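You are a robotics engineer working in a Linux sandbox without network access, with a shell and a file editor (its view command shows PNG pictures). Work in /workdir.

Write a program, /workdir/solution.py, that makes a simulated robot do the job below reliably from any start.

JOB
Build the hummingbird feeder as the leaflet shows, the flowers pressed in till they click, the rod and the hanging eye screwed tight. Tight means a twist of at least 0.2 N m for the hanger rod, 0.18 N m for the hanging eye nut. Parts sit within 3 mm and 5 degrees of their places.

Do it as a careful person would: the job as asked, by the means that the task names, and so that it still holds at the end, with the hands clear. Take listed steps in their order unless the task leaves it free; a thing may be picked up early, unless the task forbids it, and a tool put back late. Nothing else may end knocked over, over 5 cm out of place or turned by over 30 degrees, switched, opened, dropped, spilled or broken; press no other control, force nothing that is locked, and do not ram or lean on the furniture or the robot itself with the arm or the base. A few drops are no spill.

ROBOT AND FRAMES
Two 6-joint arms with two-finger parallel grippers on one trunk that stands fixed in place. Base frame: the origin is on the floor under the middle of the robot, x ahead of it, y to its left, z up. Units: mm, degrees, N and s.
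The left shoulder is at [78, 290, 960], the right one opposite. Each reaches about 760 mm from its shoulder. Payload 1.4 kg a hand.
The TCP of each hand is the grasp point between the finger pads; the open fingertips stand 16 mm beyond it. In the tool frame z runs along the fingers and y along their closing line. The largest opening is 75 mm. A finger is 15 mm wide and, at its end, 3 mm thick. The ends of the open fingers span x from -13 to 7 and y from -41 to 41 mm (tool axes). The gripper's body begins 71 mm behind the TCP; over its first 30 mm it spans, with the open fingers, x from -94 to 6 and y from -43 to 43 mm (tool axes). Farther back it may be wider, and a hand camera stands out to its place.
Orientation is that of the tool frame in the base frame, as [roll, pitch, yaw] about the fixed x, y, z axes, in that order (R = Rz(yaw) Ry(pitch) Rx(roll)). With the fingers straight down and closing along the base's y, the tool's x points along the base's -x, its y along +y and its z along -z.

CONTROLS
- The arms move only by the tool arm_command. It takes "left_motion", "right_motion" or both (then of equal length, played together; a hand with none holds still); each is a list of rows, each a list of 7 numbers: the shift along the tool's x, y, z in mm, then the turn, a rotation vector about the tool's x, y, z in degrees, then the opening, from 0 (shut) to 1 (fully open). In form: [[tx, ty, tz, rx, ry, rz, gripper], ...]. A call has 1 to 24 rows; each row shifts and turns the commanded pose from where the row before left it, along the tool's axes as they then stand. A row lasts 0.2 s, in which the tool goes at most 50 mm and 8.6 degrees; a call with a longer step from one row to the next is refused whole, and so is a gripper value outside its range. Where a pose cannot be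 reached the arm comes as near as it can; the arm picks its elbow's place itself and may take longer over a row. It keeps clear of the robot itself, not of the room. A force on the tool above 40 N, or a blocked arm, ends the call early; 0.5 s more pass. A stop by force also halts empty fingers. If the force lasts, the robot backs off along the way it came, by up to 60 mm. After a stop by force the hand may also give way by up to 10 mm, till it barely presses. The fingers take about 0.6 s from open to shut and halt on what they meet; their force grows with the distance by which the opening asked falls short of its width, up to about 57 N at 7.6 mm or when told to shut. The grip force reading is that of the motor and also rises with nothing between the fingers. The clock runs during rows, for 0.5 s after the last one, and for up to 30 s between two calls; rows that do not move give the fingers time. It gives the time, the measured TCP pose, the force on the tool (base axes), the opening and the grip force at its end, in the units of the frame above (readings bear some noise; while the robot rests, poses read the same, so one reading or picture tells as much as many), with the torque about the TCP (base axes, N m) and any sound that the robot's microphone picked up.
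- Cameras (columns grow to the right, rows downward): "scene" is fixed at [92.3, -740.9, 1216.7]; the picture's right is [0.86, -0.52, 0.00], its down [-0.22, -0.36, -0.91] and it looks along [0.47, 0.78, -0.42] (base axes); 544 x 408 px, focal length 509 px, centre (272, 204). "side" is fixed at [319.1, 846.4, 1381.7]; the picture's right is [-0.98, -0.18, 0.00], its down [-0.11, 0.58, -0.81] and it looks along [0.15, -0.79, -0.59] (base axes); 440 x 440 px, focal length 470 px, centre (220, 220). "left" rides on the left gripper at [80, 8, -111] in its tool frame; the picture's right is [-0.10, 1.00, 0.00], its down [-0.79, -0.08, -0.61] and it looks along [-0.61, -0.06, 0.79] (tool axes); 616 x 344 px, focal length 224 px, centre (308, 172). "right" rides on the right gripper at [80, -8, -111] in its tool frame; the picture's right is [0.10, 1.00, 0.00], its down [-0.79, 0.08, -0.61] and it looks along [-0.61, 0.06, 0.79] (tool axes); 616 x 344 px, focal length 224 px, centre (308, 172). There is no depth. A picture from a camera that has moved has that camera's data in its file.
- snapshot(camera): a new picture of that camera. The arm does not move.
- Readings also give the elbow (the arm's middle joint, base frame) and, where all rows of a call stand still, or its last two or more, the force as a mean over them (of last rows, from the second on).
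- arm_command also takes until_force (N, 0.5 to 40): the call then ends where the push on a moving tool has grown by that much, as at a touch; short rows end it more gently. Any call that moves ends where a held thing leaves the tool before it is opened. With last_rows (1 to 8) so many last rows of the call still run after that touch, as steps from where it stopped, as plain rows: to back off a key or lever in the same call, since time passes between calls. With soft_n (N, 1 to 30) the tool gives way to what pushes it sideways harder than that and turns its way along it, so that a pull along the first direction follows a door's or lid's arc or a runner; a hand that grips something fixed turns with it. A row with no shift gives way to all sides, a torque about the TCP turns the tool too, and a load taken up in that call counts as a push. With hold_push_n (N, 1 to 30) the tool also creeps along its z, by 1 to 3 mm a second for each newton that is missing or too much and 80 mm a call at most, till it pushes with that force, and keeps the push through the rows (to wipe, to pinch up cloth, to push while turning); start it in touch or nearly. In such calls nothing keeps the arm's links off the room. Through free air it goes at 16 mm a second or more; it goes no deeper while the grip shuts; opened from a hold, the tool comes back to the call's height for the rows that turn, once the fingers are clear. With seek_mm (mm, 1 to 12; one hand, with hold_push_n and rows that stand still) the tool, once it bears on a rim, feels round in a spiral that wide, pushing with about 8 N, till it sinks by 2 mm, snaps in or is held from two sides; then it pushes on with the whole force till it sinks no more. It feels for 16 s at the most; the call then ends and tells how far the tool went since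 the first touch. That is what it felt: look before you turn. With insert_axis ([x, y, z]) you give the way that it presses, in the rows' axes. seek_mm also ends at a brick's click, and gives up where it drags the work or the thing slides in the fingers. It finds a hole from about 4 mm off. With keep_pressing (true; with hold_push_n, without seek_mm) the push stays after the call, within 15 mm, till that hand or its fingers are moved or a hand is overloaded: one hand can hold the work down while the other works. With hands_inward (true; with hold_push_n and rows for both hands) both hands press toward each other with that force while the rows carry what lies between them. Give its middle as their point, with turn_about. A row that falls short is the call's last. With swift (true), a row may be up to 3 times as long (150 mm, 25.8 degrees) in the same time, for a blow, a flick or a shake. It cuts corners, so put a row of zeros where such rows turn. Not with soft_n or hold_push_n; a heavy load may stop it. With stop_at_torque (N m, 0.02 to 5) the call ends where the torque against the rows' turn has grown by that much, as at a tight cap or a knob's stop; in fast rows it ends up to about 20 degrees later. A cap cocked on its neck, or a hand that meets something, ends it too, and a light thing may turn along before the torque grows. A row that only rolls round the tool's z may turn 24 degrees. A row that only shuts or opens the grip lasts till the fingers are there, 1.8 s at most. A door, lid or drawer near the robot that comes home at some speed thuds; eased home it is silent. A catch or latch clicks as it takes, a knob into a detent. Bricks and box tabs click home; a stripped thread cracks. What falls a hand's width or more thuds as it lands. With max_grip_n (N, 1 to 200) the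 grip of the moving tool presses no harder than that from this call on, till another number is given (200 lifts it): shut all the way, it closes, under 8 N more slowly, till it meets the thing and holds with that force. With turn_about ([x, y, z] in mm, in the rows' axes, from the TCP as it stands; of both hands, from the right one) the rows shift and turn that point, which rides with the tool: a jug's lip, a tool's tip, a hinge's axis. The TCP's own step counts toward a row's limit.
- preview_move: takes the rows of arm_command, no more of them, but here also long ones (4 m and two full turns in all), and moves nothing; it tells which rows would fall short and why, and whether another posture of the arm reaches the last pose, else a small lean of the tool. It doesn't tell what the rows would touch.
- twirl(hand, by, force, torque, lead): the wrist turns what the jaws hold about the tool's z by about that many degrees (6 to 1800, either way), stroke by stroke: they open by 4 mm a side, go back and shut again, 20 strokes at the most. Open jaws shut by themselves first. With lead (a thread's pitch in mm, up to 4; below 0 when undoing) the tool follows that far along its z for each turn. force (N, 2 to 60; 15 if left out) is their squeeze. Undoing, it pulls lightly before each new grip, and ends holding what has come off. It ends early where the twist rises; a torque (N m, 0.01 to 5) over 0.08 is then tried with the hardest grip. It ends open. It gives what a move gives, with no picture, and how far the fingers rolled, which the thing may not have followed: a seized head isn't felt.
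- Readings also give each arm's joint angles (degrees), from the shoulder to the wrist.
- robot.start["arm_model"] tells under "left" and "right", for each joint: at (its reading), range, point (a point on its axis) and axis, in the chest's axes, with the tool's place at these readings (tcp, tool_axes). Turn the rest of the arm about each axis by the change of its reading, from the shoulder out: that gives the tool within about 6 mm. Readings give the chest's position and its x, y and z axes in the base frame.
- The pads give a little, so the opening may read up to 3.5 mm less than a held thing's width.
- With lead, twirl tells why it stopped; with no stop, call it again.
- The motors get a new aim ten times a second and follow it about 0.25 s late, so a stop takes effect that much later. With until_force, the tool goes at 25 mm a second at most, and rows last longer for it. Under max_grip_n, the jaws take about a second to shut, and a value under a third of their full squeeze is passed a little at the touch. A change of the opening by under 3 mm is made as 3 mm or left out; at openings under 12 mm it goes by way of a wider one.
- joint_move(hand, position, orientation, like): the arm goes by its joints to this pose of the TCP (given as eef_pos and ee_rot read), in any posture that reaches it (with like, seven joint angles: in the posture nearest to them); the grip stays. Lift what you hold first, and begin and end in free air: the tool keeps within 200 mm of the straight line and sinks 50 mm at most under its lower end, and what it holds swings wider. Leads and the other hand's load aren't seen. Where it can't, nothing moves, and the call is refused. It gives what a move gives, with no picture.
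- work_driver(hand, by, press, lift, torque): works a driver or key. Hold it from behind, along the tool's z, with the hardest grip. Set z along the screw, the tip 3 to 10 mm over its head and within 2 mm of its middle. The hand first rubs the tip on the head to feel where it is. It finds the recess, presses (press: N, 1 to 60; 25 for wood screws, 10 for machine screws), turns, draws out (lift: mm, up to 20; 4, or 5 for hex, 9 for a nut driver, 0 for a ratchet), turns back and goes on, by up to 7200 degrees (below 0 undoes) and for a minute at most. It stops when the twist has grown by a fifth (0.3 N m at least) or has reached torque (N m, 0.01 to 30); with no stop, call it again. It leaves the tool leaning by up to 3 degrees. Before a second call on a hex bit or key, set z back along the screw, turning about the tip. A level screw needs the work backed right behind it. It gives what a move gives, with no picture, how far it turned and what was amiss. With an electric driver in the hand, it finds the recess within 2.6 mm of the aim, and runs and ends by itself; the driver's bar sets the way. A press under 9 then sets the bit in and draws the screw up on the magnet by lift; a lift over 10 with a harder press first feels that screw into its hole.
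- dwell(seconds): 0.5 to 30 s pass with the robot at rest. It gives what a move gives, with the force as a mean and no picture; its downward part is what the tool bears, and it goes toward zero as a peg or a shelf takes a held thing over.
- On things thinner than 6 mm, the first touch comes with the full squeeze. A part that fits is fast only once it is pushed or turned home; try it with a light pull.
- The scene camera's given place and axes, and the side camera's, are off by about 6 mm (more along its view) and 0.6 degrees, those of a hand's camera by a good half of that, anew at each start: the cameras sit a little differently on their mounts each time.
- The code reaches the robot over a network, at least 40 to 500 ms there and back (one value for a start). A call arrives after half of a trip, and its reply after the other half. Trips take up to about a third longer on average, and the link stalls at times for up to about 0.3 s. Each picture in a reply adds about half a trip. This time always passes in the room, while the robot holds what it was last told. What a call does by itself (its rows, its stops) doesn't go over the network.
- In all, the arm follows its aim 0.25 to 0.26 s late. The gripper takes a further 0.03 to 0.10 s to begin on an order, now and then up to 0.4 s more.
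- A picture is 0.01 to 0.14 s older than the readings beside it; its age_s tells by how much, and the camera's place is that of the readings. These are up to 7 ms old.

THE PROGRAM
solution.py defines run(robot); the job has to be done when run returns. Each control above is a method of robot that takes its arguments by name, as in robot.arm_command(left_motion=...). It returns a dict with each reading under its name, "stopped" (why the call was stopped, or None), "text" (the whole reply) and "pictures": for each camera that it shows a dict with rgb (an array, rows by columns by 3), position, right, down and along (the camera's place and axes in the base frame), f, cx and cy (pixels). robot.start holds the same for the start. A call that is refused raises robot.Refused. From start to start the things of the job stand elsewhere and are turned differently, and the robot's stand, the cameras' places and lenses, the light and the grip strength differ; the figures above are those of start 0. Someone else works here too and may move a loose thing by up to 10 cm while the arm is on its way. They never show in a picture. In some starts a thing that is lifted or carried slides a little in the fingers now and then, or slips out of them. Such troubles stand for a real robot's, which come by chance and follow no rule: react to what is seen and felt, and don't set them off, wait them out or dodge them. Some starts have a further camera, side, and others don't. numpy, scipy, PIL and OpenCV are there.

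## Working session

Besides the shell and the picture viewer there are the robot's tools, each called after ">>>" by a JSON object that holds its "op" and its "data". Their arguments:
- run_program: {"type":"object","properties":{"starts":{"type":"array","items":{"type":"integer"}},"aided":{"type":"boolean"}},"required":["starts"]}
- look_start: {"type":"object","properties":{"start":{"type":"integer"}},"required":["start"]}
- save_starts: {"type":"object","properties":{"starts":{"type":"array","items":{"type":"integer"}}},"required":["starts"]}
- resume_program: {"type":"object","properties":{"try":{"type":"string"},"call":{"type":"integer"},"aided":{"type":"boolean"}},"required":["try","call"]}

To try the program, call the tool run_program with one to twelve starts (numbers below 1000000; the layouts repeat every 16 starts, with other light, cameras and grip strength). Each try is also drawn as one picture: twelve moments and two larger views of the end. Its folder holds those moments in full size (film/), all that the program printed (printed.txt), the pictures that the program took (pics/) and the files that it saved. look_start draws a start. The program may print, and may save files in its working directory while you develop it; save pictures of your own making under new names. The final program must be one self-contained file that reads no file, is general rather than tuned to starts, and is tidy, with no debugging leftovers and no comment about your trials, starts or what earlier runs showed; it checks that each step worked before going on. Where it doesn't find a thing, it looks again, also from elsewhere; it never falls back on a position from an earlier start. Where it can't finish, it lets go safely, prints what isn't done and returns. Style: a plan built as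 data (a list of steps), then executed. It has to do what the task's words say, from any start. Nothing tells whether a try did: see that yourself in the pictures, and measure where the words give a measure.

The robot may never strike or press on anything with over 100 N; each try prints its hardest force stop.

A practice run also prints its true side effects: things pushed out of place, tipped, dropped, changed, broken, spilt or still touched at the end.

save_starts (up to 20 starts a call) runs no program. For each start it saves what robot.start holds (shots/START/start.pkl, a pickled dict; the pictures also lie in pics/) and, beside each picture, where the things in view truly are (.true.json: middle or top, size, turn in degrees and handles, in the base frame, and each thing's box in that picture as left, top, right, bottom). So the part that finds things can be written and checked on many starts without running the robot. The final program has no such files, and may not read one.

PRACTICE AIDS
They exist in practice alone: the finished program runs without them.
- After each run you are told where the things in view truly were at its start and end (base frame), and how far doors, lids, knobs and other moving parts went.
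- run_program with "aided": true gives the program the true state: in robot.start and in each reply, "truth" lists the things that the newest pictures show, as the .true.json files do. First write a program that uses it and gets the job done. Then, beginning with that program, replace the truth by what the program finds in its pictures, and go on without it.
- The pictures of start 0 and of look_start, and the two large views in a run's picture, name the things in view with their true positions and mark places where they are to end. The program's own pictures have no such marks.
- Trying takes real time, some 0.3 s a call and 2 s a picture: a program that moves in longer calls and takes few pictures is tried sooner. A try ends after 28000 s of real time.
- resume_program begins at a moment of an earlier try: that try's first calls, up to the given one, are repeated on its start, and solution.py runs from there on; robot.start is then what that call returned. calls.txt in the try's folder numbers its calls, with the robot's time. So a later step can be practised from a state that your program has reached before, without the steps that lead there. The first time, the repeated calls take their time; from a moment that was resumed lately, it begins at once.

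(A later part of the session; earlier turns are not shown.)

```bash
cd /workdir/dev; cat src/a_geometry.py src/b_shapes.py src/d_world.py
```

```text
"""Builds the hummingbird feeder.

The hand cameras find the parts by fitting their outlines. Every fit also feeds one Kalman filter that
learns where the arms, the cameras and the parts truly are. The plan at the end lists the steps.
Lengths are in mm, angles in degrees; a pose is a 4 x 4 matrix.
"""
from collections import namedtuple
from functools import cached_property, partial

import cv2
import numpy as np
from scipy.spatial import ConvexHull
from scipy.spatial.transform import Rotation

cv2.setNumThreads(1)
UP = np.array([0.0, 0.0, 1.0])


# ---------------------------------------------------------------- geometry

def norm(v):
    return np.linalg.norm(v, axis=-1)


def unit(v):
    return v / (norm(v)[..., None] + 1e-12)


def ramp(x, low, high):
    return np.clip((x - low) / (high - low), 0, 1)


def rot(vector):
    vector = np.array(vector, float)
    return Rotation.from_rotvec(vector.reshape(-1, 3), degrees=True).as_matrix().reshape(vector.shape + (3,))


def turn_of(R):
    return Rotation.from_matrix(R.reshape(-1, 3, 3)).as_rotvec(degrees=True).reshape(R.shape[:-1])


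def nearest_rotation(columns):
    u, _, vt = np.linalg.svd(np.array(columns, float).T)
    return u @ vt


def frame(p=(0, 0, 0), R=np.eye(3)):
    p, R = np.asarray(p, float), np.asarray(R, float)
    T = np.zeros(np.broadcast_shapes(p.shape[:-1], R.shape[:-2]) + (4, 4))
    T[..., :3, :3], T[..., :3, 3], T[..., 3, 3] = R, p, 1
    return T


def spin(angle):
    return frame(R=rot(np.multiply.outer(angle, UP)))


def inv(T):
    R = T[..., :3, :3].swapaxes(-1, -2)
    return frame(-(R @ T[..., :3, 3:])[..., 0], R)


def put(T, points):
    """Points given in the frame T, in the axes that T itself is given in."""
    points = np.asarray(points, float)
    return points @ T[..., :3, :3].swapaxes(-1, -2) + (T[..., None, :3, 3] if points.ndim > 1 else T[..., :3, 3])


def gap(A, B):
    """Shift and turn from pose A to pose B."""
    return np.concatenate([B[..., :3, 3] - A[..., :3, 3], turn_of(B[..., :3, :3] @ A[..., :3, :3].swapaxes(-1, -2))], -1)


def moved(T, step):
    return frame(T[..., :3, 3] + step[..., :3], rot(step[..., 3:]) @ T[..., :3, :3])


def raised(T, height):
    return frame(np.multiply.outer(height, UP)) @ T


def lever(arm):
    """Carries a small shift and turn over to a point that lies arm further on."""
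    M = np.eye(6)
    M[:3, 3:] = np.radians(np.cross(np.eye(3), arm)).T
    return M


def angle(a, b):
    return np.degrees(np.arccos(np.clip((unit(a) * unit(b)).sum(-1), -1, 1)))


def heading(v):
    return np.degrees(np.arctan2(v[..., 1], v[..., 0]))


def around(angles):
    a = np.radians(angles)
    return np.stack([np.cos(a), np.sin(a), 0 * a], -1)


def circle(radius, centre, count):
    """Points of a level circle, with their tangents and outward directions."""
    out = around(np.arange(count) * 360 / count)
    return radius * out + centre, np.cross(UP, out), out


def line(a, b, step):
    a, b = np.array(a, float), np.array(b, float)
    count = int(norm(b - a) / step) + 1
    return a + np.outer((np.arange(count) + 0.5) / count, b - a), np.tile(unit(b - a), (count, 1))


def hidden(profile, eye, points, through=False):
    """Whether a solid turned about z lies between the eye and each point (through: anywhere on that ray)."""
    a = np.asarray(profile, float)
    dr, dz = (np.roll(a, -1, 0) - a).T
    dz = np.where(np.abs(dz) < 1e-3, 1e-3, dz)
    d = points - eye
    r0, r1 = a[:, 0] + dr / dz * (eye[2] - a[:, 1]), dr / dz * d[:, 2:]
    A = (d[:, :2] ** 2).sum(1)[:, None] - r1 ** 2
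    B = (d[:, :2] @ eye[:2])[:, None] - r0 * r1
    D = B * B - A * (eye[:2] @ eye[:2] - r0 ** 2)
    root, A = np.sqrt(np.maximum(D, 0)), np.where(np.abs(A) < 1e-9, 1e-9, A)
    end = np.inf if through else 1 - 1.5 / norm(d)[:, None]
    hit = np.zeros(len(points), bool)
    for t in ((-B - root) / A, (root - B) / A):
        along = (eye[2] + t * d[:, 2:] - a[:, 1]) / dz
        hit |= ((D > 0) & (along >= 0) & (along <= 1) & (t > 0) & (t < end)).any(1)
    return hit


class Block:
    """A convex piece of the gripper."""

    def __init__(self, *sections):
        self.corners = np.array([(x, y, z) for z, xs, ys in sections for x in xs for y in ys], float)
        self.planes = np.unique(ConvexHull(self.corners).equations.round(6), axis=0)

    def distance(self, points):
        return (points @ self.planes[:, :3].T + self.planes[:, 3]).max(-1)

    def hides(self, eye, points, margin):
        outside = self.planes[:, :3] @ eye + self.planes[:, 3] - margin
        if outside.max() < 0:
            return np.zeros(len(points), bool)
        closing = (points - eye) @ self.planes[:, :3].T
        t = -outside / np.where(np.abs(closing) < 1e-9, 1e-9, closing)
        return np.where(closing < 0, t, 0).max(1) < np.where(closing < 0, 1, np.minimum(t, 1)).min(1)


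# ---------------------------------------------------------------- shapes

FINGER = [Block((16, (6.4, -5.5), (0, 2.7)), (-12, (6.5, -29.5), (0, 7.5))),
          Block((-12, (6.5, -29.5), (0, 7.5)), (-32, (7, -50), (0, 16))),
          Block((-32, (7, -50), (0, 16)), (-50, (7, -92), (0, 25)), (-70, (7, -100), (0, 25)))]
PALM = [Block((-68, (6, -94), (-50, 50)), (-101, (6, -94), (-45, 45))),
        Block((-101, (-10, -95), (-36, 36)), (-270, (10, -95), (-50, 50))),
        Block((-103, (70, 91), (-22, 22)), (-122, (-10, 105), (-22, 22)), (-138, (70, 87), (-22, 22)))]
FINGER_EDGES = [([(6.3, 2.8, 14.9), (6.4, 4.7, 4), (6.5, 7.5, -12), (6.9, 12.4, -24.6)], (0.3, 1, 0)),
                ([(-6.1, 0.2, 13.8), (-17.6, 0.2, 0.5), (-36.4, 1.4, -20.1)], (-0.3, -1, 0)),
                ([(5.1, 0.3, 15.6), (-6, 0.3, 15.6)], (0, -1, 0.3)),
                ([(5.8, 0.3, 15), (6.5, 2.2, 15.1)], (1, 0, 1))]
TIP = 16.0
BOARD = 9.0
PORT_RADIUS = 44.0
STEM = [(0, 0), (3.6, 0), (3.6, 7.5), (7.2, 7.5), (7.2, 21), (0, 21)]


def skin(profile):
    """The contour of a turned solid, whose profile runs anticlockwise in (r, z)."""
    a = np.asarray(profile, float)
    run = np.roll(a, -1, 0) - a
    normal = unit(run[:, ::-1] * (1, -1))

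    def contour(eye, step):
        found = []
        for (r, z), along, n, before in zip(a, run, normal, np.roll(normal, 1, 0)):
            if r > 0.5 and before[0] * n[1] - before[1] * n[0] > 0:
                P, T, out = circle(r, z * UP, max(10, int(6.3 * r / step)))
                sight = np.c_[((eye - P) * out).sum(1), (eye - P)[:, 2]]
                keep = (sight @ before > 0) != (sight @ n > 0)
                found.append((P[keep], T[keep], out[keep] * (before + n)[0] + UP * (before + n)[1]))
            if n[0] > 0.05 and norm(along) > 0.7 * step:
                c = (r * n[0] - n[1] * (eye[2] - z)) / (n[0] * norm(eye[:2]) + 1e-6)
                for side in (1, -1) if abs(c) < 1 else ():
                    out = around(heading(eye) + side * np.degrees(np.arccos(c)))
                    P, T = line(r * out + z * UP, (r + along[0]) * out + (z + along[1]) * UP, step)
                    found.append((P, T, np.tile(n[0] * out + n[1] * UP, (len(P), 1))))
        P, T, O = map(np.concatenate, zip(*found))
        keep = ~hidden(a, eye, P + 0.3 * O, through=True)
        return P[keep], T[keep], O[keep]
    return contour


def rim(radius, centre, hole=False):
    """A circular edge that shows from above."""
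    def contour(eye, step):
        P, T, O = circle(radius, np.array(centre, float), max(10, int(6.3 * radius / step)))
        keep = np.full(len(P), eye[2] - centre[2] > 0.25 * norm(eye))
        return P[keep], T[keep], O[keep] * (-1 if hole else 1)
    return contour


def wire(radius, path):
    """Both sides of a round bar along path(step)."""
    def contour(eye, step):
        P, T = path(step)[:2]
        out = unit(np.cross(T, eye - P))
        return np.r_[P + radius * out, P - radius * out], np.r_[T, T], np.r_[out, -out]
    return contour


def petals(eye, step):
    """The flower's outline: its petals and, seen from the side, its stem."""
    found = []
    for way in around(np.arange(6) * 60.0):
        P, T, O = circle(7.0, 9.3 * way + (0, 0, 22.8), max(14, int(50 / step)))
        P[:, 2] -= 1.6 * ((O @ eye > 0) == (eye[2] > 22))
        found.append([x[O @ way > 0.35] for x in (P, T, O)])
    if eye[2] < 0.75 * norm(eye):
        P, T, O = skin(STEM)(eye, step)
        clear = ~hidden([(0, 21), (16, 21), (16, 23), (0, 23)], eye, P + O, through=True)
        found.append((P[clear], T[clear], O[clear]))
    P, T, O = map(np.concatenate, zip(*found))
    keep = ~hidden(STEM, eye, P + O, through=True)
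    return P[keep], T[keep], O[keep]


def eye_loop(step):
    P, T, _ = circle(11.0, 0, max(16, int(70 / step)))
    keep = P[:, 1] > -7
    return P[keep][:, [0, 2, 1]] + (0, 0, 26.4), T[keep][:, [0, 2, 1]]


def finger_contours(width):
    def contour(eye, step):
        found = []
        for side in (1, -1):
            for path, out in FINGER_EDGES:
                path = (np.array(path) + (0, width / 2, 0)) * (1, side, 1)
                for a, b in zip(path, path[1:]):
                    P, T = line(a, b, step / 2)
                    found.append((P, T, np.tile(np.multiply(out, (1, side, 1)), (len(P), 1))))
        return map(np.concatenate, zip(*found))
    return [('dark', contour)]


class Shape:
    """A part in its own frame (origin under its middle, z along its axis), as measured in pictures.

    solid is its turned body, bars are (radius, path) besides, contours are (look of the edge, contour),
    symmetry is the turn about z after which it looks the same (0: any turn).
    """

    def __init__(self, colour, solid, contours, bars=(), symmetry=0):
        self.colour, self.solid, self.symmetry = colour, np.array(solid, float), symmetry
        self.contours = list(contours) + [(colour, wire(*bar)) for bar in bars]
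        cloud = [circle(r, z * UP, int(1.1 * r) + 4)[0] for a, b in zip(solid, solid[1:]) for r, z in (a, *line(a, b, 7)[0])]
        self.cloud = np.concatenate(cloud + [path(5)[0] + r * way for r, path in bars for way in (UP, -UP)])
        self.radius, self.height = norm(self.cloud[:, :2]).max(), self.cloud[:, 2].max()
        self.middle, self.size = self.height / 2 * UP, np.hypot(self.radius, self.height / 2)


def make_shapes():
    basin = [(0, 0), (53.4, 0), (64.2, 33.6), (61, 33.6), (52, 3), (9, 3), (7.5, 36), (3.3, 36), (3.3, 67), (0, 68)]
    cover = [(0, 0), (67.5, 0), (67.5, 9), (12.8, 9), (12.8, 27.8), (0, 27.8)]
    hub = [(13.6, 0), (18.6, 0), (18.6, 15.5), (13.6, 15.5)]
    flower = STEM[:-1] + [(15, 21), (15, 23), (0, 23)]
    rod = [(0, 0.5), (14.2, 0.5), (14.2, 12), (8, 12), (3.8, 20), (3.8, 72.5), (11.7, 76.8), (11.7, 79.6), (2.8, 79.6),
           (2.7, 138), (0, 138.5)]
    roof = [(0, 0), (74.2, 0), (74.2, 2), (13.4, 24.7), (13.4, 43.2), (0, 43.2)]
    cup = [(0, 0), (23.7, 0), (26.7, 23.7), (8, 23.7), (8, 27.7), (0, 27.7)]
    nut = [(0, 0), (7.2, 0), (7.2, 4.2), (13.1, 4.2), (13.1, 11.8), (0, 11.8)]
    spokes = [(3.0, lambda step, way=way: line(22 * way + 2.4 * UP, 78 * way + 2.4 * UP, 1.5 * step))
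              for way in around(45.0 + 90 * np.arange(4))]
    ports = [('lit', rim(4.1, PORT_RADIUS * way + 9 * UP, hole=True)) for way in around(90.0 * np.arange(4))]
    return {
        'basin': Shape('white', basin, [('white', rim(64.2, (0, 0, 33.6))), ('any', skin([(0, 0), (53.4, 0), (64.2, 33.6), (0, 33.6)])),
                                        ('brass', wire(3.3, lambda step: line((0, 0, 40), (0, 0, 66), step / 2)))]),
        'cover': Shape('red', cover, [('red', skin(cover)), ('any', rim(4.4, (0, 0, 27.8), hole=True))] + ports, symmetry=90),
        'ring': Shape('green', hub, [('green', skin(hub)), ('any', rim(13.4, (0, 0, 15.5), hole=True))],
                      spokes + [(3.3, lambda step: circle(84.7, 2.8 * UP, int(350 / step)))], symmetry=90),
        'flower': Shape('yellow', flower, [('yellow', petals), ('yellow', rim(3.5, (0, 0, 21.6), hole=True))], symmetry=60),
        'rod': Shape('brass', rod, [('brass', skin(rod))]),
        'roof': Shape('red', roof, [('red', skin(roof)), ('any', rim(3.2, (0, 0, 43.2), hole=True))]),
        'cup': Shape('green', cup, [('green', skin(cup)), ('any', rim(23.7, (0, 0, 23.7), hole=True)),
                                    ('any', rim(8, (0, 0, 27.7))), ('any', rim(3.3, (0, 0, 27.7), hole=True))]),
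        'nut': Shape('brass', nut, [('brass', skin(nut))], [(1.7, eye_loop)], symmetry=180),
    }


SHAPES = make_shapes()


# ---------------------------------------------------------------- what is where

Fit = namedtuple('Fit', 'state rows misses quality count')


class Body:
    """A camera or a part: an uncertain pose in the frame of its parent (None: the room)."""

    def __init__(self, world, parent, base, doubt, kind=None):
        self.world, self.parent, self.base, self.kind = world, parent, base, kind
        self.at = world.unknowns(doubt)
        self.known = self.sure = self.fitted = self.level = False

    @property
    def shape(self):
        return SHAPES[self.kind]

    @property
    def local(self):
        return moved(self.base, self.world.state[self.at])

    @property
    def pose(self):
        return self.parent.pose @ self.local if self.parent else self.local

    @property
    def place(self):
        return self.pose[:3, 3]

    def jacobian(self):
        above = self.parent.pose if self.parent else np.eye(4)
        J = lever(self.place - above[:3, 3]) @ self.parent.jacobian() if self.parent else np.zeros((6, len(self.world.state)))
        J[:, self.at] += np.kron(np.eye(2), above[:3, :3])
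        return J

    def put_at(self, local, doubt=None):
        self.base, self.world.state[self.at] = local, 0
        if doubt is not None:
            self.world.spread[self.at] = self.world.spread[:, self.at] = 0
            self.loosen(doubt)

    def loosen(self, doubt):
        self.world.spread[self.at, self.at] += np.square(doubt)

    def hand_to(self, parent):
        """From now on it moves with another parent."""
        pose, J = self.pose, self.jacobian()
        self.parent = parent
        self.put_at(inv(parent.pose) @ pose if parent else pose)
        now = self.jacobian()
        own, now[:, self.at] = now[:, self.at].copy(), 0
        F = np.eye(len(self.world.state))
        F[self.at] = own.T @ (J - now)
        self.world.spread = F @ self.world.spread @ F.T


class World:
    """A Kalman filter over the errors of the arms, the mounts of the cameras and the poses of the parts."""

    def __init__(self):
        self.state, self.spread, self.arms, self.parts = np.zeros(0), np.zeros((0, 0)), [], {}
        self.table, self.leads = self.unknowns([12.0], [735.0]), []

    def unknowns(self, doubt, guess=0.0):
        at = len(self.state) + np.arange(len(doubt))
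        self.state, self.spread = np.r_[self.state, guess + np.zeros(len(at))], np.pad(self.spread, (0, len(at)))
        self.spread[at, at] = np.square(doubt)
        return at

    @property
    def board(self):
        return self.state[self.table[0]] + BOARD

    def things(self):
        return [part for part in self.parts.values() if part.known]

    def gain(self, rows, spread):
        return np.linalg.solve(rows @ spread @ rows.T + np.eye(len(rows)), rows @ spread).T

    def learn(self, rows, misses):
        """Takes in that rows times the change of the state should be misses, give or take 1."""
        K = self.gain(rows, self.spread)
        self.state = self.state + K @ misses
        self.spread = self.spread - K @ rows @ self.spread
        self.spread = (self.spread + self.spread.T) / 2

    def surprise(self, rows, misses):
        return misses @ np.linalg.solve(rows @ self.spread @ rows.T + np.eye(len(rows)), misses)

    def seen_from(self, camera, body):
        """The body's pose in the camera's axes, and how that changes with the state."""
        eye, pose = camera.pose, body.pose
        G = body.jacobian() - lever(pose[:3, 3] - eye[:3, 3]) @ camera.jacobian()
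        return inv(eye) @ pose, np.kron(np.eye(2), eye[:3, :3].T) @ G

    def past_parts(self, eye, points, skip):
        """Which of the points no part but skip hides from the eye."""
        clear, sight = np.ones(len(points), bool), unit(points - eye)
        for part in self.things():
            pose = part.pose
            if part is not skip and norm(np.cross(put(pose, part.shape.middle) - eye, sight)).min() < part.shape.size:
                back = inv(pose)
                clear &= ~hidden(part.shape.solid, put(back, eye), put(back, points))
        return clear

    def in_sight(self, eye, points, skip):
        """Which of the points no gripper and no other part hides from the eye."""
        clear = self.past_parts(eye, points, skip)
        for arm in self.arms if not isinstance(skip, Arm) else ():
            for pose, block in arm.blocks():
                back = inv(pose)
                clear &= ~block.hides(put(back, eye), put(back, points), 1.2)
        return clear

    def outline(self, picture, body, step):
        """The body's contours that the picture should show, a point every step pixels."""
        eye, pose = picture.camera.pose, body.pose
        local = put(inv(pose), eye[:3, 3])
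        contours = finger_contours(body.width) if isinstance(body, Arm) else body.shape.contours
        P, T, O, looks = whole_outline(contours, local, step / picture.f)
        keep = picture.within(put(inv(eye) @ pose, P))
        if keep.any():
            keep &= self.in_sight(eye[:3, 3], put(pose, P + 0.5 * O), body)
            if not isinstance(body, Arm):
                keep &= ~hidden(body.shape.solid, local, P + 0.8 * O + 1.5 * unit(local - P))
        return Outline(P[keep], T[keep], O[keep], looks[keep]), keep.mean()

    def search(self, picture, body, spread):
        """Moves the state to where the outline lies best on edges, over the range that the spread allows."""
        C, G = self.seen_from(picture.camera, body)
        outline, _ = self.outline(picture, body, 4)
        if len(outline.points) < 6:
            return 0
        middle = outline.points.mean(0)
        p = put(C, middle)
        J = picture.f / p[2] * np.c_[np.eye(2), -p[:2] / p[2]]
        carry = (lever(p - C[:3, 3]) @ G)[:3]
        S = J @ carry @ spread @ carry.T @ J.T
        reach = np.clip(2.5 * np.sqrt(np.diag(S)), 1, 70)
        stride = max(1.0, np.sqrt(reach.prod()) / 14)
        grid = np.stack(np.meshgrid(*(np.arange(-(r // stride), r // stride + 1) * stride for r in reach)), -1).reshape(-1, 2)
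        K = spread @ carry.T @ J.T @ np.linalg.inv(S + 1e-6 * np.eye(2))
        thinned = Outline(*(x[::len(outline.points) // 70 + 1] for x in outline))
        score = picture.scores(C, thinned, grid @ (carry @ K).T, max(1.4, 0.7 * stride))
        self.state = self.state + K @ grid[(score * (1 - 0.1 * norm(grid / reach) ** 2)).argmax()]
        return reach.max()

    def refine(self, picture, body, start, spread, reaches):
        """Draws the outline onto the edges near it; start and spread tell what was believed before."""
        for i, reach in enumerate(reaches):
            if i == 0 or reach != reaches[i - 1]:
                outline, _ = self.outline(picture, body, 3.5 if reach > 2 else 2.5)
            if len(outline.points) < 8:
                return None
            C, G = self.seen_from(picture.camera, body)
            P, pixel, normal = picture.normals(C, outline)
            offset, match = picture.edges(pixel, normal, outline.looks, reach)
            pull = picture.f / P[:, 2:] * np.c_[normal, -(normal * P[:, :2]).sum(1) / P[:, 2]]
            J = np.c_[pull, np.radians(np.cross(P - C[:3, 3], pull)), np.ones(len(P))]
            middle, scale = P.mean(0), max(0.003, 0.25 / norm(pixel - pixel.mean(0)).mean())
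            floor = np.diag([0.1, 0.1, 0.1, 0.4, 0.4, 0.4]) ** 2 + np.pad(np.outer(middle, middle) * scale ** 2, (0, 3))
            floor = lever(C[:3, 3] - middle) @ floor @ lever(C[:3, 3] - middle).T
            sure, left = min(1, 30 / (match.sum() + 1e-6)) / (0.15 * reach) ** 2, offset
            for _ in range(3):
                weight = match * sure / (1 + (left / (0.3 * reach)) ** 2)
                H, g = J.T @ (weight[:, None] * J), J.T @ (weight * offset)
                H[6, 6] += 1 / 0.25 ** 2
                values, vectors = np.linalg.eigh(H[:6, :6] - np.outer(H[:6, 6], H[6, :6]) / H[6, 6])
                values = np.sqrt(np.maximum(values, 1e-9))
                A = (vectors * values).T
                soften = np.linalg.inv(np.linalg.cholesky(np.eye(6) + A @ floor @ A.T))
                rows = soften @ A @ G
                misses = soften @ (vectors.T @ (g[:6] - H[:6, 6] * g[6] / H[6, 6]) / values) + rows @ (self.state - start)
                state = start + self.gain(rows, spread) @ misses
                left = offset - J[:, :6] @ G @ (state - self.state)
            self.state = state
        good = match * (np.abs(left) < 1.0)
        return Fit(state, rows, misses, good.mean(), good.sum())

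    def turn_to_fit(self, picture, part):
        """The turn about its axis at which a part's outline fits best."""
        C = inv(picture.camera.pose) @ part.pose
        turns = np.arange(-0.5, 0.5, 3 / part.shape.symmetry / (1 if part.shape.radius > 50 else 0.3)) * part.shape.symmetry
        outlines = (whole_outline(part.shape.contours, inv(C @ spin(turn))[:3, 3], 3 / picture.f) for turn in turns)
        return turns[np.argmax([picture.scores(C @ spin(turn), outline, np.zeros((1, 3)), 1.3)[0]
                                for turn, outline in zip(turns, outlines)])]

    def best_of(self, body, trials, least, enough):
        """Keeps what the best of the trials makes of the body, if its quality is over least. Returns that quality, or 0."""
        best = start = least, body.base, self.state, self.spread
        for trial in trials:
            body.base, self.state, self.spread = start[1], start[2].copy(), start[3].copy()
            best = max(best, (trial(), body.base, self.state, self.spread), key=lambda outcome: outcome[0])
            if best[0] > enough:
                break
        body.base, self.state, self.spread = best[1:]
        return 0.0 if best is start else best[0]

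    def track(self, picture, body, slack=2.0, least=0.35):
        """Measures a body near where it is believed to be, allowing that it has moved by slack. Returns the quality, or 0."""
        if self.outline(picture, body, 8)[1] < 0.2:
            return 0.0
        start, spread = self.state.copy(), self.spread.copy()
        give = np.zeros(len(start))
        if not isinstance(body, Arm):
            loose = body.parent if body.fitted else body
            give[loose.at] = np.square(slack * np.array([1, 1, 0.15, 0.1, 0.1, 1] if loose.parent is None else [1] * 6))
        vague = self.search(picture, body, spread + np.diag(give)) > 20
        fit = self.refine(picture, body, start, spread + np.diag(give), (9, 9, 4, 4, 2, 2)[0 if vague else 2:])
        self.state = start
        if fit is None or fit.quality < least or fit.count < 6:
            return 0.0
        if self.surprise(fit.rows, fit.misses) > 16:
            self.spread = spread + np.diag(give)
            if self.surprise(fit.rows, fit.misses) > 40:
                self.spread = spread
                return 0.0
        self.learn(fit.rows, fit.misses)
        return fit.quality
```

```bash
cd /workdir/dev; cat src/e_arm.py src/g_hand.py
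```

```text
# ---------------------------------------------------------------- arms

JOINTS = [0, 1, 3, 4, 5, 6]


def read_pose(reading, side):
    return frame(reading[side + '_eef_pos'], Rotation.from_euler('xyz', reading[side + '_ee_rot'], degrees=True).as_matrix())


class Chain:
    """An arm as its motors know it. Takes one set of joint angles or many."""

    def __init__(self, start, side):
        model, chest = start['arm_model'][side], np.array(start['chest position'], float)
        self.zero, self.limits = np.array(model['at'])[JOINTS], np.array(model['range'], float)[JOINTS].T
        self.points, self.axes = np.array(model['point'])[JOINTS] + chest, unit(np.array(model['axis'])[JOINTS])
        self.tool = frame(model['tcp'] + chest, nearest_rotation(model['tool_axes']))
        self.twists = np.zeros((6, 4, 4))
        self.twists[:, :3, :3] = np.cross(np.eye(3), self.axes[:, None])
        self.twists[:, :3, 3] = np.cross(self.points, self.axes)

    def links(self, q):
        """The tool's pose, and a point and the axis of each joint."""
        a = np.radians(q - self.zero)[..., None, None]
        E = np.eye(4) + np.sin(a) * self.twists + (1 - np.cos(a)) * (self.twists @ self.twists)
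        for i in range(1, 6):
            E[..., i, :, :] = E[..., i - 1, :, :] @ E[..., i, :, :]
        R = E[..., :3, :3]
        return E[..., 5, :, :] @ self.tool, (R @ self.points[..., None])[..., 0] + E[..., :3, 3], (R @ self.axes[..., None])[..., 0]

    def jacobian(self, q):
        T, points, axes = self.links(q)
        return T, np.concatenate([np.radians(np.cross(axes, T[..., None, :3, 3] - points)), axes], -1).swapaxes(-1, -2)

    def loads(self, q):
        """How hard the gripper's weight pulls on each joint."""
        T, points, axes = self.links(q)
        return (np.cross(put(T, (-40, 0, -80))[..., None, :] - points, -UP) * axes).sum(-1) / 160

    def solve(self, T, q):
        """Joint angles near q for the pose, and by how much they miss it."""
        q = np.broadcast_to(q, T.shape[:-2] + (6,))
        for _ in range(14):
            F, J = self.jacobian(q)
            miss = gap(F, T)
            if np.abs(miss).max() < 2e-3:
                break
            Jt = J.swapaxes(-1, -2)
            step = np.linalg.solve(Jt @ J + 1e-3 * np.eye(6), Jt @ miss[..., None])[..., 0]
            q = q + step * np.minimum(1, 35 / (np.abs(step).max(-1, keepdims=True) + 1e-9))
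            q = np.clip(q, self.limits[0] - 12, self.limits[1] + 12)
        return q, np.abs(miss).max(-1)


class Arm:
    """An arm as it truly stands: its joints are offset, have play and bend under the gripper's weight."""
    PLAY = np.array([0.12, 0.06, 0.06, 0.08, 0.1, 0.15])

    def __init__(self, world, start, side):
        self.world, self.side, self.chain = world, side, Chain(start, side)
        self.offset = world.unknowns([1.0, 1.0, 1.0, 1.8, 1.8, 4.0])
        self.play = world.unknowns(self.PLAY)
        self.bend = world.unknowns([0, 0.12, 0.12, 0.3, 0.4, 0], np.array([0, 0.05, 0.08, 0.7, 0.5, 0]))
        self.shoulder = Body(world, None, frame(self.chain.points[0]), [2, 2, 2, 0.6, 0.6, 0])
        picture = start['pictures'][side]
        eye = frame(picture['position'], nearest_rotation([picture['right'], picture['down'], picture['along']]))
        self.camera = Body(world, self, inv(read_pose(start, side)) @ eye, [3, 3, 3, 0.35, 0.35, 0.35])
        self.q = self.chain.zero
        self.read(start)
        world.arms.append(self)

    def read(self, reading):
        """Takes in a reading; the tool's pose in it is finer than its joint angles."""
        q = np.array(reading[self.side + '_joint angles'])[JOINTS]
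        T, J = self.chain.jacobian(q)
        weight = np.array([0.3, 0.3, 0.3, 1, 1, 1])
        J = weight[:, None] * J
        q = q + np.linalg.solve(J.T @ J + np.eye(6), J.T @ (weight * gap(T, read_pose(reading, self.side))))
        travel, world = np.abs(q - self.q), self.world
        kept = np.ones(len(world.state))
        kept[self.play] = np.exp(-np.maximum(travel - 0.04, 0) / 1.0)
        world.state, world.spread = world.state * kept, world.spread * np.outer(kept, kept)
        world.spread[self.play, self.play] += self.PLAY ** 2 * (1 - kept[self.play] ** 2)
        world.spread[self.offset, self.offset] += 4e-5 * travel
        self.q, self.load, self.width, self.memo = q, self.chain.loads(q), reading[self.side + '_grip_width'], None

    def errors(self, load):
        state = self.world.state
        return state[self.offset] + state[self.play] + state[self.bend] * load

    @property
    def mount(self):
        return self.shoulder.local @ inv(self.shoulder.base)

    def pose_at(self, q):
        return self.mount @ self.chain.links(q + self.errors(self.chain.loads(q)))[0]

    def kinematics(self):
        key = self.world.state[self.offset[0]:self.shoulder.at[-1] + 1].tobytes()
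        if self.memo is None or self.memo[0] != key:
            T, J = self.chain.jacobian(self.q + self.errors(self.load))
            self.memo = key, self.mount @ T, J
        return self.memo[1:]

    @property
    def pose(self):
        return self.kinematics()[0]

    def jacobian(self):
        T, by_joint = self.kinematics()
        J = lever(T[:3, 3] - self.shoulder.place) @ self.shoulder.jacobian()
        J[:, self.offset] = J[:, self.play] = by_joint
        J[:, self.bend] = by_joint * self.load
        return J

    def solve(self, T, near=None):
        """Joint readings that put the tool truly at T, and how far they stay from the joints' ends."""
        q, miss = self.chain.solve(inv(self.mount) @ T, self.q if near is None else near)
        q = q - self.errors(self.chain.loads(q - self.errors(0)))
        room = np.minimum(q - self.chain.limits[0], self.chain.limits[1] - q).min(-1)
        return q, np.where(miss < 0.1, room, -99.0)

    def blocks(self, pose=None, width=None):
        pose, width = self.pose if pose is None else pose, self.width if width is None else width
        jaws = [pose @ frame((0, side * width / 2, 0), np.diag([1.0, side, 1.0])) for side in (1, -1)]
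        return [(jaw, block) for jaw in jaws for block in FINGER] + [(pose, block) for block in PALM]


# ---------------------------------------------------------------- moving

FRICTION = np.array([(0.28, 0.15, 0.34, 0.72, 0.66, 0.7), (0, 0.52, 0.29, 0.05, 0, 0)])
SAG = np.array([0.0, -0.085, -0.15, -0.25, 0.0, 0.0])
DELAY = np.array([0.0, 0.05, 0.06, 0.08, 0.1, 0.08])
STIFFNESS = np.radians([80, 80, 80, 10, 10, 10])
LIFT = np.array([0.0, -1.0, 0.0, 1.0, 0.0, 0.0])
TUCKED = np.array([0.0, 80.0])
OPEN = 75.0


class Trouble(Exception):
    """A step did not work."""


def pointing(azimuth, pitch):
    """Tool axes with the fingers leaning by pitch from straight down toward the azimuth."""
    return rot(np.multiply.outer(azimuth, UP)) @ rot(np.multiply.outer(pitch, (0, -1, 0))) @ np.diag([-1.0, 1.0, -1.0])


def eased(count):
    return (1 - np.cos(np.pi * np.arange(1, count + 1) / count))[:, None] / 2


class Hand(Arm):
    """Drives an arm. Each joint trails its command by its friction, so the command leads it by as much."""

    def __init__(self, robot, world, side):
        super().__init__(world, robot.start, side)
        self.robot, self.reading, self.rows, self.sounds = robot, robot.start, [], ''
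        self.command, self.grip, self.held, self.held_width, self.taken_at = self.q.copy(), 1.0, None, 0.0, None
        self.trail, self.trail_spread = np.zeros((6, 2)), np.array([np.diag([f, 0.15]) ** 2 for f in (0.1, 0.25, 0.2, 0.2, 0.15, 0.15)])

    @property
    def friction(self):
        return self.drag(self.q)[0]

    @property
    def slack(self):
        """The command at which the joints, as they stand, push on nothing."""
        return self.q + self.drag(self.q)[1]

    def drag(self, q):
        """By how many degrees friction and sag keep the joints from their command."""
        load = self.chain.loads(q)
        return FRICTION[0] + FRICTION[1] * np.abs(load) + self.trail[:, 0], SAG * load + self.trail[:, 1]

    def queue(self, commands):
        """Adds rows to the next call; a step too long for one row is split."""
        for command in commands:
            for count in range(1, 40):
                poses = self.chain.links(np.linspace(self.command, command, count + 1))[0]
                steps = inv(poses[:-1]) @ poses[1:]
                rows = np.c_[steps[:, :3, 3], turn_of(steps[:, :3, :3]), np.full(count, self.grip)]
                if norm(rows[:, :3]).max() < 120 and norm(rows[:, 3:6]).max() < 25:
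                    break
            self.rows, self.command = self.rows + list(rows), np.array(command)

    def send(self, commands, **options):
        """Plays the rows. Returns whether they ran to their end."""
        self.queue(commands)
        rows, self.rows = np.array(self.rows), []
        if (norm(rows[:, :3]) > 49).any() or (norm(rows[:, 3:6]) > 8.5).any():
            options['swift'] = True
        for first in range(0, len(rows), 24):
            self.reading = self.robot.arm_command(**{self.side + '_motion': rows[first:first + 24].tolist()}, **options)
            self.sounds += str(self.reading.get('heard') or '')
            for arm in self.world.arms:
                arm.read(self.reading)
            if self.reading['stopped']:
                self.command = self.q.copy()
                break
        if self.held and self.width < max(self.held_width - 6, 0.3 * self.held_width):
            part = self.lose()
            raise Trouble('the %s slipped out' % part.kind)
        return not self.reading['stopped']

    def lose(self):
        part, self.held = self.held, None
        part.hand_to(None)
        part.put_at(raised(part.pose, self.world.board - put(part.pose, part.shape.cloud)[:, 2].min()), [20, 20, 5, 10, 10, 0])
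        part.sure = False
        return part

    def follow(self, path, rest=2, free=True, push=0.0):
        """Takes the joints along the path, a row for each of its points, pushing down with the tool if asked."""
        start, at, lead, way, commands = self.q, self.q, self.command - self.slack, np.zeros(6), []
        lead = np.clip(lead, -self.friction, self.friction)
        speeds = np.gradient(np.vstack([start, path, path[-1]]), axis=0)[1:-1] / 0.2
        speeds[-1] = 0
        for q, speed, friction, sag in zip(path, speeds, *self.drag(path)):
            moves = np.abs(q - at) > 0.12
            way = np.where(moves, np.sign(q - at), way)
            lead = np.where(moves, way * friction, lead)
            at = np.where(moves | (np.sign(q - at) == way), q, at)
            commands.append(at + lead + sag + DELAY * speed + (self.lead_for(q, push) if push else 0))
        done = self.send(commands + commands[-1:] * rest)
        if done and free and len(path) > 4:
            self.learn_trail(way * (np.abs(self.q - start) > 1.5) * (way == np.sign(self.q - start)))
        return done

    def learn_trail(self, way):
        """Learns how far the joints that moved trail their command."""
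        misses = np.clip(self.command - self.slack - way * self.friction, -0.6, 0.6)
        for j in np.flatnonzero(way):
            row, spread = np.array([way[j], 1.0]), self.trail_spread[j] + np.diag([0.02, 0.04]) ** 2
            gain = spread @ row / (row @ spread @ row + 0.22 ** 2)
            self.trail[j] += gain * misses[j]
            self.trail_spread[j] = spread - np.outer(gain, row @ spread)

    def line(self, goal, speed=110, **options):
        """Moves the tool straight to a true pose."""
        step = gap(self.pose, goal)
        length = max(norm(step[:3]), 2.5 * norm(step[3:]))
        path, room = self.solve(moved(self.pose, eased(int(6 * length / speed + 0.4 * np.sqrt(length)) + 2) * step))
        if room.min() < -4 or np.abs(np.diff(np.vstack([self.q, path]), axis=0)).max() > 25:
            raise Trouble('the %s arm does not reach' % self.side)
        return self.follow(path, **options)

    def clearance(self, poses, points, width):
        """For each tool pose, the gripper's distance from the nearest of the points (80 at most), and its lowest height."""
        low = np.min([put(pose, block.corners)[..., 2].min(-1) for pose, block in self.blocks(poses, width)], 0)
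        points = points[points[:, 2] > low.min() - 40]
        points = points[norm(points[:, None] - put(poses[::3], (-20, 0, -90))).min(1) < 260]
        near = np.full(len(poses), 80.0)
        for pose, block in self.blocks(poses, width) if len(points) else ():
            near = np.minimum(near, block.distance(put(inv(pose), points)).min(-1))
        return near, low

    def cloud(self, q=None):
        """Points on this arm and on what it holds, for the other arm to keep away from."""
        q = self.q if q is None else q
        joints, tool = self.chain.links(q)[1], self.pose_at(q)
        corners = [put(pose, (block.corners[:, None] + block.corners).reshape(-1, 3)[::3] / 2) for pose, block in self.blocks(tool)]
        forearm = line(joints[2], joints[3], 40)[0][:, None] + 45 * np.r_[np.eye(3), -np.eye(3)]
        load = [put(tool @ self.held.local, self.held.shape.cloud)] if self.held else []
        return np.concatenate(corners + load + [forearm.reshape(-1, 3)])

    def obstacles(self, skip=(), arms=True):
        clouds = [put(part.pose, part.shape.cloud) for part in self.world.things()
                  if part not in skip and not isinstance(part.parent, Arm)]
        return np.concatenate(clouds + [arm.cloud() for arm in self.world.arms if arms and arm is not self] + [np.zeros((1, 3))])

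    def room_along(self, path, points):
        """The distance of the gripper and of what it holds from the points and the board, along a path."""
        poses = self.pose_at(path)
        near, low = self.clearance(poses, points, self.width if self.held else max(self.width, self.grip * OPEN))
        if self.held:
            load = put(poses @ self.held.local, self.held.shape.cloud[::4])
            middle, bottom, top = load.mean(1), load[..., 2].min(1), load[..., 2].max(1)
            radius = norm((load - middle[:, None])[..., :2]).max(1)
            aside = norm(points[None, :, :2] - middle[:, None, :2]) - radius[:, None]
            apart = np.maximum(bottom[:, None] - points[:, 2], points[:, 2] - top[:, None])
            near, low = np.minimum(near, np.maximum(aside, apart).min(1)), np.minimum(low, bottom)
        return np.minimum(near, low - self.world.board - BOARD)

    def route(self, q, start=None):
        """The way by the joints to q that rises least while it keeps clear, and how much room it has to spare."""
        start = self.q if start is None else start
        points, u, best = self.obstacles(), np.linspace(0, 1, 25)[:, None], (-np.inf, None)
        ends = self.room_along(np.array([start, q]), points)
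        for height, wait in ((0, 0), (4, 0.03), (8, 0.07), (13, 0.11), (19, 0.13), (13, 0.25), (26, 0.13), (26, 0.27)):
            across = ramp(u, wait, 1 - wait)
            hump = np.sin(np.pi / 2 * np.minimum(ramp(u, 0, 0.35), ramp(u, 1, 0.65)))
            path = start + (q - start) * (3 * across ** 2 - 2 * across ** 3 if height else u) + height * hump * LIFT
            path = np.clip(path, np.minimum(self.chain.limits[0] + 3, np.minimum(start, q)),
                           np.maximum(self.chain.limits[1] - 3, np.maximum(start, q)))
            tool = self.pose_at(path)[:, :3, 3]
            wanted = np.minimum(25, np.minimum(ends[0] - 2 + 0.25 * norm(tool - tool[0]), ends[1] - 2 + 0.25 * norm(tool - tool[-1])))
            best = max(best, ((self.room_along(path, points) - wanted).min(), path), key=lambda way: way[0])
            if best[0] > 0:
                break
        return best

    def detour(self, q):
        """The best way to q by a place higher up, or nearer to the trunk, than its two ends."""
        ways = []
        for end in (q, self.q):
            for via in (end + 14 * LIFT, end + 28 * LIFT, np.r_[end[0], TUCKED, end[3:]]):
                via = np.clip(via, self.chain.limits[0] + 3, self.chain.limits[1] - 3)
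                if self.room_along(via[None], self.obstacles())[0] > 15:
                    legs = self.route(via), self.route(q, via)
                    ways.append((min(spare for spare, _ in legs), np.vstack([path for _, path in legs])))
                    if ways[-1][0] > 0:
                        return ways[-1]
        return max(ways, key=lambda way: way[0], default=(-np.inf, None))

    def travel(self, path, speed):
        length = np.r_[0, np.cumsum(np.abs(np.diff(path, axis=0) * (1.2, 1.2, 1, 0.8, 0.7, 0.55)).max(1) + 1e-9)]
        stations = eased(int(6 * length[-1] / speed + 0.5 * np.sqrt(length[-1])) + 2)[:, 0] * length[-1]
        if not self.follow(np.array([np.interp(stations, length, joint) for joint in path.T]).T):
            raise Trouble('the %s arm was stopped on its way' % self.side)

    def reach(self, poses):
        """Joint angles for tool poses, wherever the arm now stands, and their room."""
        wrist = put(poses, (-44, 0, -166)) - self.chain.points[0]
        q = np.zeros(poses.shape[:-2] + (6,)) + (0, 35, 90, 35, 90, 0)
        q[..., 0] = -heading(wrist)
        q[..., 5] = np.clip((heading(poses[..., :3, 1]) - heading(wrist) + 90) % 360 - 180, -125, 125)
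        return self.solve(poses, q)

    def outside(self, pose, least=45):
        """A pose clear of all things, which the arm reaches, and from which the open fingers slide straight to this one."""
        slant, far, lean = np.reshape(np.meshgrid([0, 25, -25, 50, -50, 75, -75, 100, -100], [least, 70, 100], [0, 12, 24]), (3, -1))
        outward = unit(np.cross(pose[:3, 3] - self.chain.points[0], UP))
        steps = np.c_[far[:, None] * around(slant)[:, [1, 0]] @ (pose[:3, [0, 2]] * (1, -1)).T, np.outer(lean, outward)]
        effort, points, best = 0.05 * far + 0.1 * lean + 0.03 * np.abs(slant), self.obstacles(), (-np.inf, pose)
        reached = self.reach(moved(pose, steps))[1] > 2
        for i in np.argsort(effort):
            if reached[i] and 14 - effort[i] > best[0]:
                poses = moved(pose, np.outer(np.linspace(0, 1, 9), steps[i]))
                near, low = self.clearance(poses, points, self.grip * OPEN)
                if near.min() > min(near[0], 4) - 1.5 and low.min() > min(low[0] - 1, self.world.board + 25) and self.reach(poses[1:])[1].min() > -2:
                    shut = min(self.clearance(poses[-1:], points, width)[0][0] for width in (0, 25, 50))
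                    best = max(best, (min(shut, 14) - effort[i], poses[-1]), key=lambda way: way[0])
        return best[1]

    def withdraw(self):
        if self.clearance(self.pose[None], self.obstacles(arms=False), 0)[0][0] < 14 or self.pose[2, 3] < self.world.board + 50:
            self.line(self.outside(self.pose))

    def set_fingers(self, width, force=None):
        self.grip = float(np.clip(width / OPEN, 0, 1))
        return self.send([self.command], **({'max_grip_n': force} if force else {}))

    def sway(self, point):
        """How a point of the tool moves for each degree of each joint."""
        return (lever(point - self.pose[:3, 3]) @ self.kinematics()[1])[:3]

    def miss(self, point, target):
        """How far the target lies beside the arc on which the shoulder alone moves a point of the tool."""
        along = unit(self.sway(point)[:, 1])
        return target - point - along * (along @ (target - point))

    def trim(self, point, target):
        """Brings the point onto that arc with the wrist, whose roll makes the finest steps. The shoulder keeps the height."""
        whole, step = self.sway(point), np.zeros(6)
        sway = np.array([self.miss(point, point + column) for column in whole.T]).T
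        for joints in ([3, 5], [3, 4]):
            step[:] = 0
            step[joints] = np.clip(np.linalg.lstsq(sway[:, joints], self.miss(point, target), rcond=None)[0], -3, 3)
            if abs(step[5]) < 2.2:
                break
        step[1] = -(whole @ step)[2] / whole[2, 1]
        way = np.sign(step) * (np.abs(step) * norm(whole.T) > (0, 2.0, 0, 0.35, 0.35, 0.15))
        ready = np.where(way != 0, self.slack + way * np.maximum(self.friction, way * (self.command - self.slack)), self.command)
        before = self.q
        self.send([ready + share * np.abs(way) * step for share in (0, 0.6, 1, 1, 1)])
        self.trace('trim', np.round(step * np.abs(way), 2).tolist(), np.round(self.q - before, 2).tolist(), quiet=True)

    def dip(self, point, depth):
        """Lowers a point of the tool by the shoulder alone."""
        step = np.eye(6)[1] * -depth / self.sway(point)[2, 1]
        return self.follow(self.q + np.outer((0.13 / abs(step[1]), 0.45, 0.85, 1), step), free=False)

    def rub(self, point):
        """Rubs a point that bears lightly on something to and fro, in lanes side by side, so that it drops into a hole."""
        sway = self.sway(point)
        reach = self.friction[3] + norm(sway[:, 3]) * 0.06 / STIFFNESS[3] / 1.2 + 2.0 / norm(sway[:2, 3])
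        lanes = np.repeat([0, 0.7, -0.7, 1.4, -1.4], 4) / norm(sway[:2, 5])
        commands = np.tile(self.command, (22, 1))
        commands[:, 1] -= np.linspace(0, 3, 22) / sway[2, 1]
        commands[:, 3] = self.slack[3] + np.r_[-0.5, -1, -np.cos(np.arange(1, 19) * np.pi / 4), 0, 0] * reach * np.sign(sway[2, 3])
        commands[2:, 5] = self.slack[5] + lanes + np.sign(lanes) * self.friction[5]
        commands[-2:, 5] = self.slack[5]
        self.send(commands)

    def lead_for(self, q, force, point=None):
        """How far the command has to lead the joints to push straight down (N) at a point, by default the TCP."""
        J = self.chain.jacobian(q)[1]
        return -force * (J if point is None else lever(point - self.pose[:3, 3]) @ J)[2] / np.radians(1000) / STIFFNESS

    def twist(self, axis):
        """The clockwise torque about an upright axis with which the joints push, beyond their friction."""
        T, J = self.chain.jacobian(self.q)
        rates = np.linalg.solve(lever(axis[:3, 3] - self.pose[:3, 3]) @ J, (0, 0, 0, 0, 0, -1))
        return float(STIFFNESS * (self.command - self.slack) @ rates - STIFFNESS * self.friction @ np.abs(rates))

    def press(self, point, forces, until):
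        """Pushes a point of the tool straight down with one force after another, until it has done its work."""
        slack, rest, before = self.slack, self.command, 0.0
        leads = self.lead_for(self.q, 1.0, point)
        for force in forces:
            if until() or not self.send(slack + np.outer(np.linspace(before, force, 4)[[1, 2, 3, 3]], leads)):
                break
            before = force
            self.trace('press', force, self.reading[self.side + '_contact_force'], self.pose[2, 3], self.sounds)
        self.send(np.linspace(self.command, rest, 4)[1:])
        return until()

    def picture(self):
        return Picture(self.camera, self.robot.snapshot(camera=self.side)['pictures'][self.side])
```

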